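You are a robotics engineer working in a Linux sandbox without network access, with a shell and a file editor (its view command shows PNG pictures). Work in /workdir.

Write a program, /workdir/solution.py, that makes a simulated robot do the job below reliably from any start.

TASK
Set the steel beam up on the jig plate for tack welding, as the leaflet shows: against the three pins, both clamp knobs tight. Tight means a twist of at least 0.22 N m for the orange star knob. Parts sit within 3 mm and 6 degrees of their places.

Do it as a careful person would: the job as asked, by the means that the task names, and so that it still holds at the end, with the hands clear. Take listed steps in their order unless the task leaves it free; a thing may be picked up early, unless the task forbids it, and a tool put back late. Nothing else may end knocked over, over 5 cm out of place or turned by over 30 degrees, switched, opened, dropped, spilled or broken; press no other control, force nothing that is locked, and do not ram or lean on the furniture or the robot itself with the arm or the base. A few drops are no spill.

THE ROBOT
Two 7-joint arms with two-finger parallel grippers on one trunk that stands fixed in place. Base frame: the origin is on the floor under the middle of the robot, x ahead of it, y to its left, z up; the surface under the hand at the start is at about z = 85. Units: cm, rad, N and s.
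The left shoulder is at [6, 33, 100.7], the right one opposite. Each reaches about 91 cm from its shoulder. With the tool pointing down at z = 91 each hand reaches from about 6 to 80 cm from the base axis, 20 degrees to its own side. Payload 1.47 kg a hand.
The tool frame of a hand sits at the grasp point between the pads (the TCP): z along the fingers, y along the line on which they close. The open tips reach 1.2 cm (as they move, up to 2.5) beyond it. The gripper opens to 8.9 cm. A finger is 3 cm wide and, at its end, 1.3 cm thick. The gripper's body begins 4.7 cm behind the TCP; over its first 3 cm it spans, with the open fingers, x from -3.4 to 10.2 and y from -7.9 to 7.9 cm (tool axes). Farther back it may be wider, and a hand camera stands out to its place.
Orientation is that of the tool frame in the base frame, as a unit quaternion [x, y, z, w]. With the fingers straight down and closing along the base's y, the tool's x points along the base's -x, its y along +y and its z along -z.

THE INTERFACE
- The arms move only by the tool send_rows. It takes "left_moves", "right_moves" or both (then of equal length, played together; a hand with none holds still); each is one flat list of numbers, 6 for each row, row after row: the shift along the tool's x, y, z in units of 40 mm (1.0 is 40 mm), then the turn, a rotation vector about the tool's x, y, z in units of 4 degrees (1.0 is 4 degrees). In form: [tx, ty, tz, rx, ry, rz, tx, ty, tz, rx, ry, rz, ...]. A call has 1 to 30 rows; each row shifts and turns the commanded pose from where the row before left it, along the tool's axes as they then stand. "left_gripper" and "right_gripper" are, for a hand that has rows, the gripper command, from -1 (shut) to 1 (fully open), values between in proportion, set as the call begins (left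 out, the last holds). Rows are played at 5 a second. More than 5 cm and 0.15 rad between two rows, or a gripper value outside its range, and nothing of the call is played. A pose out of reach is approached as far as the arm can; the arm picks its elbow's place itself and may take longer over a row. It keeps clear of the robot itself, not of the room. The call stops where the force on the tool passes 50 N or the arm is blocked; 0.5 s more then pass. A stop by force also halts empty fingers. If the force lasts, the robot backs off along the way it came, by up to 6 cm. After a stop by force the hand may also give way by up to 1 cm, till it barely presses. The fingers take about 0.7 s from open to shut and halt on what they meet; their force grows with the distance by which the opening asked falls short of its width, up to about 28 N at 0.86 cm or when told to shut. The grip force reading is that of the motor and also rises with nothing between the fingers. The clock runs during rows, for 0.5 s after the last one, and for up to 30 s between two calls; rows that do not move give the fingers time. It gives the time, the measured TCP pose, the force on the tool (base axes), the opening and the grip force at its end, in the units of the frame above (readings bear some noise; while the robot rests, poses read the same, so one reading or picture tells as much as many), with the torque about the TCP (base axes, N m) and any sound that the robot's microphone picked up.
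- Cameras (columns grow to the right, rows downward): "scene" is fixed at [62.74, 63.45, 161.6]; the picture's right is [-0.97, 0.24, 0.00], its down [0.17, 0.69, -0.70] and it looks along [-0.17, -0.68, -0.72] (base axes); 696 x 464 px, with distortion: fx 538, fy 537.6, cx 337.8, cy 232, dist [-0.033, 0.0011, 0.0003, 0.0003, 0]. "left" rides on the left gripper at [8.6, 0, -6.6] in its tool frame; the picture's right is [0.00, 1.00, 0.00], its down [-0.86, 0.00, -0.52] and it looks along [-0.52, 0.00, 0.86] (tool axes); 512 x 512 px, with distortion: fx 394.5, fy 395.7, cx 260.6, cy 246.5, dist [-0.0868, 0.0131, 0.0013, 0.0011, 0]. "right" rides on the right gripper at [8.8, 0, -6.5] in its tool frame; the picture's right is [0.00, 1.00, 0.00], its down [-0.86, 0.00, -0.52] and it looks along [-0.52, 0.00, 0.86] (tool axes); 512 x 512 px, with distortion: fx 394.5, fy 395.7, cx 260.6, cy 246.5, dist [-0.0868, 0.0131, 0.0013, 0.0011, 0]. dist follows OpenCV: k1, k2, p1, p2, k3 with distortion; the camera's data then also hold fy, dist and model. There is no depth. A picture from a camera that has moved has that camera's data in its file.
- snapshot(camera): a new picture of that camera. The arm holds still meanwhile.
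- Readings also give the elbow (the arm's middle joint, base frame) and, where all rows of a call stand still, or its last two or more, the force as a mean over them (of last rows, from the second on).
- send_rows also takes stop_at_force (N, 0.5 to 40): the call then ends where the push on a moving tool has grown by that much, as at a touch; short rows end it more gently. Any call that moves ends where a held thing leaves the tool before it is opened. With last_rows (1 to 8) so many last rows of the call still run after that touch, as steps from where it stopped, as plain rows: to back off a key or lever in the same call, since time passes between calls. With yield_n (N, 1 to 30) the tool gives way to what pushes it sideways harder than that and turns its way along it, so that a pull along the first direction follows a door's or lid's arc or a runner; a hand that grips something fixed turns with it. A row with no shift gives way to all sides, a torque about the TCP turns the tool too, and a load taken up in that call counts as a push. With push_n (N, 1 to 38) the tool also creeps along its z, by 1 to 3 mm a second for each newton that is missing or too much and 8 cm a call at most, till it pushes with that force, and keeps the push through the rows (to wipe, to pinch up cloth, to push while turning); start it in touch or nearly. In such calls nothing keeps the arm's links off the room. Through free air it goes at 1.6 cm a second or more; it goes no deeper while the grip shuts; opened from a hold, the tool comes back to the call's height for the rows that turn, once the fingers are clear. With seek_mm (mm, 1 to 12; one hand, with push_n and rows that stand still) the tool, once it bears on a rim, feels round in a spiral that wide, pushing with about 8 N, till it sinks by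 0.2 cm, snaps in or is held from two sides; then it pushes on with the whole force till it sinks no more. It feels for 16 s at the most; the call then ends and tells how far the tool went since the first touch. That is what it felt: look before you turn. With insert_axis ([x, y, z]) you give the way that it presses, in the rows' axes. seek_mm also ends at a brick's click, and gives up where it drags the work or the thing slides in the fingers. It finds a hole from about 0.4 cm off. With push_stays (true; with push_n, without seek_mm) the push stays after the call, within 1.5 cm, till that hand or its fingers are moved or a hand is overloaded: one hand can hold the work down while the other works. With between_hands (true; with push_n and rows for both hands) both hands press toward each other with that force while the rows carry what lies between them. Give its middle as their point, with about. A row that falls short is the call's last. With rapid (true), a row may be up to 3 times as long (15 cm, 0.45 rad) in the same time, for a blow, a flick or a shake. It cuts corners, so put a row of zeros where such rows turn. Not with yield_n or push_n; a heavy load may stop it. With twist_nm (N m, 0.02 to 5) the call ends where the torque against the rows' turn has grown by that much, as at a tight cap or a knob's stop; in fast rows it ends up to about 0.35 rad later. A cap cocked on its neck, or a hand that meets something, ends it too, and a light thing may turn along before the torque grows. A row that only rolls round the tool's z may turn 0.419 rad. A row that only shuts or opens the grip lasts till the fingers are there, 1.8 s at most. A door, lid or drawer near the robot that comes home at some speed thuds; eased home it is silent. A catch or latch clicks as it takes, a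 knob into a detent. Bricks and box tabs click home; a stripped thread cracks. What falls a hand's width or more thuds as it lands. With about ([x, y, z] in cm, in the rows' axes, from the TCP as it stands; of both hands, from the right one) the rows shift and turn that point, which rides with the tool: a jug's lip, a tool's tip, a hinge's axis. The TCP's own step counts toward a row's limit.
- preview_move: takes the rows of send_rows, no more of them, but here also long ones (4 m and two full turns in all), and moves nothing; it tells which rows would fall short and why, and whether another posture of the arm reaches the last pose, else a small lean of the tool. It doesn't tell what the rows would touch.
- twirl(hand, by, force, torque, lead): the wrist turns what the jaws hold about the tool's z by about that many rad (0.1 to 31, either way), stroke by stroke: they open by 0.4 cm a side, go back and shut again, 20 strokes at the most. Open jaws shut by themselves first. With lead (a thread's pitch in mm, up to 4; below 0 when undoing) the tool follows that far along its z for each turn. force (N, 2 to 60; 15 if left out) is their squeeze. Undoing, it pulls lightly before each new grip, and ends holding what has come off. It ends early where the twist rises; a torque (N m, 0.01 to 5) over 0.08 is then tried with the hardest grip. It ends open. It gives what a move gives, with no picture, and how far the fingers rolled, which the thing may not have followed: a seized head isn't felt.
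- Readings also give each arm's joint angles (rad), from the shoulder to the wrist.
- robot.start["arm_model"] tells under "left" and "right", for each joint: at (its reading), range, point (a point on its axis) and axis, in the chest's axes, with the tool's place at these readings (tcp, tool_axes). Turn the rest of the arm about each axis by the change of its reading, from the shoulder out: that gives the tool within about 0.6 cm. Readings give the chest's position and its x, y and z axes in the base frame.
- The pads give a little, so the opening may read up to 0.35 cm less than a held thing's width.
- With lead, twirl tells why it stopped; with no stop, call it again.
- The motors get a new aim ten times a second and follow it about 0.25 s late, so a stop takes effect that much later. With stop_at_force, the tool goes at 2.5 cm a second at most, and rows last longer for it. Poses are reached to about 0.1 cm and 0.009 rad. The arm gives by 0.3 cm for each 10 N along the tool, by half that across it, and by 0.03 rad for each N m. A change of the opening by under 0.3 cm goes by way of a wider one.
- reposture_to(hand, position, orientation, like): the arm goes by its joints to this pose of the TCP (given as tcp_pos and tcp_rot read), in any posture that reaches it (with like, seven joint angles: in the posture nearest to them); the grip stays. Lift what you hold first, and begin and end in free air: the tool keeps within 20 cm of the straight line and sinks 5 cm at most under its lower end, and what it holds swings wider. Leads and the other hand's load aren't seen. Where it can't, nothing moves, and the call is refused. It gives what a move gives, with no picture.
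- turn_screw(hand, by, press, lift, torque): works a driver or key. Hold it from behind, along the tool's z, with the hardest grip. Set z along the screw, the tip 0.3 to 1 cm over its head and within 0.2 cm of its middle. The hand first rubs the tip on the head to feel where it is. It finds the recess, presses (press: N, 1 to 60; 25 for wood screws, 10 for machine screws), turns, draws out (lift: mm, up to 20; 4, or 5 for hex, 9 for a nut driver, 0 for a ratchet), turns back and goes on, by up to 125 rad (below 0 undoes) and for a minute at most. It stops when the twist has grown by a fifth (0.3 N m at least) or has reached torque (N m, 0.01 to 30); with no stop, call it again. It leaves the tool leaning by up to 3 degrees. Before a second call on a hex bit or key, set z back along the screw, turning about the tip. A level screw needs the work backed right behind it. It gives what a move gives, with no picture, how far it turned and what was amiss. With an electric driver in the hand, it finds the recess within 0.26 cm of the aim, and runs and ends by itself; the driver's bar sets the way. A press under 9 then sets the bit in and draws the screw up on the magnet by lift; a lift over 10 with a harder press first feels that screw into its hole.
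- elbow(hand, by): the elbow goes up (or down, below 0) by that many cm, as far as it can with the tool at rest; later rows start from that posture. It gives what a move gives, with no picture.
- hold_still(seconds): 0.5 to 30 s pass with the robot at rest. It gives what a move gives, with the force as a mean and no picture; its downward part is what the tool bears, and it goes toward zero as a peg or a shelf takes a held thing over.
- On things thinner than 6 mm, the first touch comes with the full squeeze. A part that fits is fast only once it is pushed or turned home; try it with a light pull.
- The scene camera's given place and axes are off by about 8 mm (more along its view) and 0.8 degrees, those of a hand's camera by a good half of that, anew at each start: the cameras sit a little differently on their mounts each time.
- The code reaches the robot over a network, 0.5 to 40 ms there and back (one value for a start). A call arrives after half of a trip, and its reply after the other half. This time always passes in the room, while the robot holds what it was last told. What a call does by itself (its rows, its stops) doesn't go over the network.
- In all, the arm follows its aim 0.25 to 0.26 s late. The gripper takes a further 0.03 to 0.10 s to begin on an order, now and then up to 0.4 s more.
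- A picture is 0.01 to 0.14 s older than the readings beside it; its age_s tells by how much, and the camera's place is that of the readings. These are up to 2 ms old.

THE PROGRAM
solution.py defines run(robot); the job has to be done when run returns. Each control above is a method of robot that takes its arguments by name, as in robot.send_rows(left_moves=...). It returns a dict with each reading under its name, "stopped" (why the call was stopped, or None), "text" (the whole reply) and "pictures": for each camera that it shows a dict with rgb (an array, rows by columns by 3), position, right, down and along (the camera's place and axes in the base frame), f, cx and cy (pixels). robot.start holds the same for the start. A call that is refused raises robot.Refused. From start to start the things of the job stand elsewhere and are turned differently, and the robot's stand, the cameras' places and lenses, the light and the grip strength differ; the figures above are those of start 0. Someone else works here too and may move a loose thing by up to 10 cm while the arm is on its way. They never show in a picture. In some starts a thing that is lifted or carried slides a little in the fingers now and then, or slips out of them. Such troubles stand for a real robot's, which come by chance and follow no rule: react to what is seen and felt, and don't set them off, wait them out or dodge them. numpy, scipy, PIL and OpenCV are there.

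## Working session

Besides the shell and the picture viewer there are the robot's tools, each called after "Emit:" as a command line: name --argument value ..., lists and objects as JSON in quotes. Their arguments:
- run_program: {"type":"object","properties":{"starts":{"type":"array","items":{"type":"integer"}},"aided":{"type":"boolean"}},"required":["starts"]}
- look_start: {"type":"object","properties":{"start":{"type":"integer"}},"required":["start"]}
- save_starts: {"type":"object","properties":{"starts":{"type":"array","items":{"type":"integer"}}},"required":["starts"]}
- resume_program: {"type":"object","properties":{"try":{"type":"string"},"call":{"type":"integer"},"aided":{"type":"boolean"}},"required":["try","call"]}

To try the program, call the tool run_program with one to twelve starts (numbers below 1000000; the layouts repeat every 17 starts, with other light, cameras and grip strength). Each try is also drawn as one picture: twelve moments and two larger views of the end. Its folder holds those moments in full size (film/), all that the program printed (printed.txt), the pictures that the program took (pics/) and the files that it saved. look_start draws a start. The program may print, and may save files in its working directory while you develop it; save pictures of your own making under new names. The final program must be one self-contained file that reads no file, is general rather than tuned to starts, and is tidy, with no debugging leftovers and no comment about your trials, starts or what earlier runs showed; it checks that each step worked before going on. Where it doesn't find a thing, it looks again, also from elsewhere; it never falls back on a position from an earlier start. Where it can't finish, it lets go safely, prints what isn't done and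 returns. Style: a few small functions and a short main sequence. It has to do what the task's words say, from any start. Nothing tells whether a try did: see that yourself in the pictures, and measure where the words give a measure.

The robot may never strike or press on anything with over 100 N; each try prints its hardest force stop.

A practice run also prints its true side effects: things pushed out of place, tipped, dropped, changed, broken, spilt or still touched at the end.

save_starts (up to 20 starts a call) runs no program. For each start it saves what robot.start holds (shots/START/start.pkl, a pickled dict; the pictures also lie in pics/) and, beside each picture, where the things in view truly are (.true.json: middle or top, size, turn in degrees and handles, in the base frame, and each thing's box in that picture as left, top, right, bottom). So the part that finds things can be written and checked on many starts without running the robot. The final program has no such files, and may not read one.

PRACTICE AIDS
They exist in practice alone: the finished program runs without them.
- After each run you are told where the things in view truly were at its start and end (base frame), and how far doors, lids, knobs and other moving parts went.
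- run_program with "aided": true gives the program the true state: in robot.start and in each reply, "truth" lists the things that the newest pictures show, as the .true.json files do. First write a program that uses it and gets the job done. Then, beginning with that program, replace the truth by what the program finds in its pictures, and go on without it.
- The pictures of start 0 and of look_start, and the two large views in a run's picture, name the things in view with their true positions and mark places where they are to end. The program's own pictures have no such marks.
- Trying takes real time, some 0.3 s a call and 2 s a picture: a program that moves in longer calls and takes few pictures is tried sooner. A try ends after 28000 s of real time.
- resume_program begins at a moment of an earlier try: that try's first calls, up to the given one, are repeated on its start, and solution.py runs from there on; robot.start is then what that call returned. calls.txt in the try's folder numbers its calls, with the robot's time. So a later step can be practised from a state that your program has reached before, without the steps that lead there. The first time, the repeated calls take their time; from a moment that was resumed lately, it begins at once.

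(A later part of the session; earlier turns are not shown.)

View /workdir/runs/031_start217/film.png

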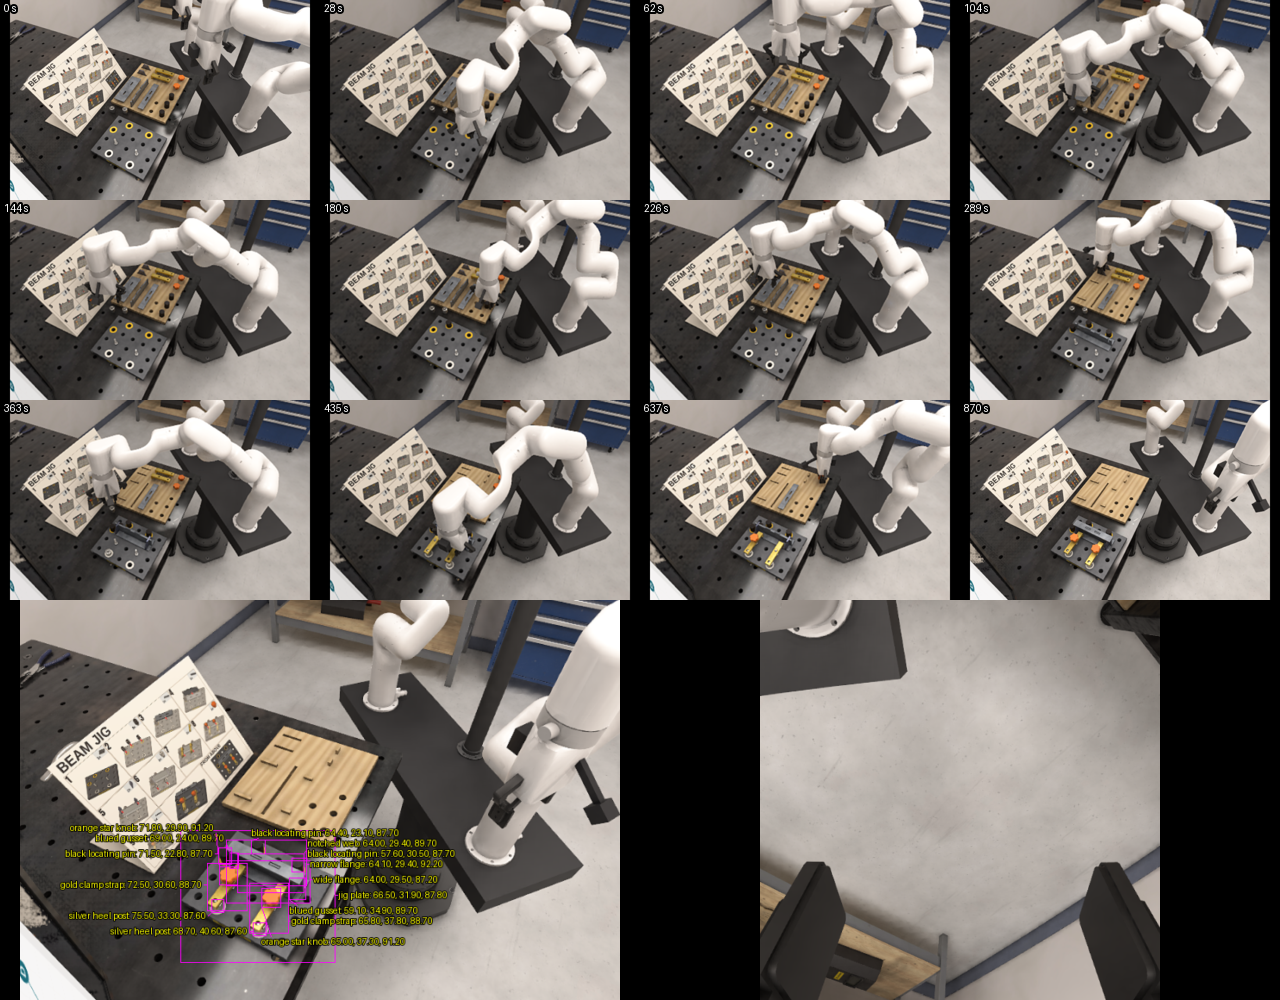

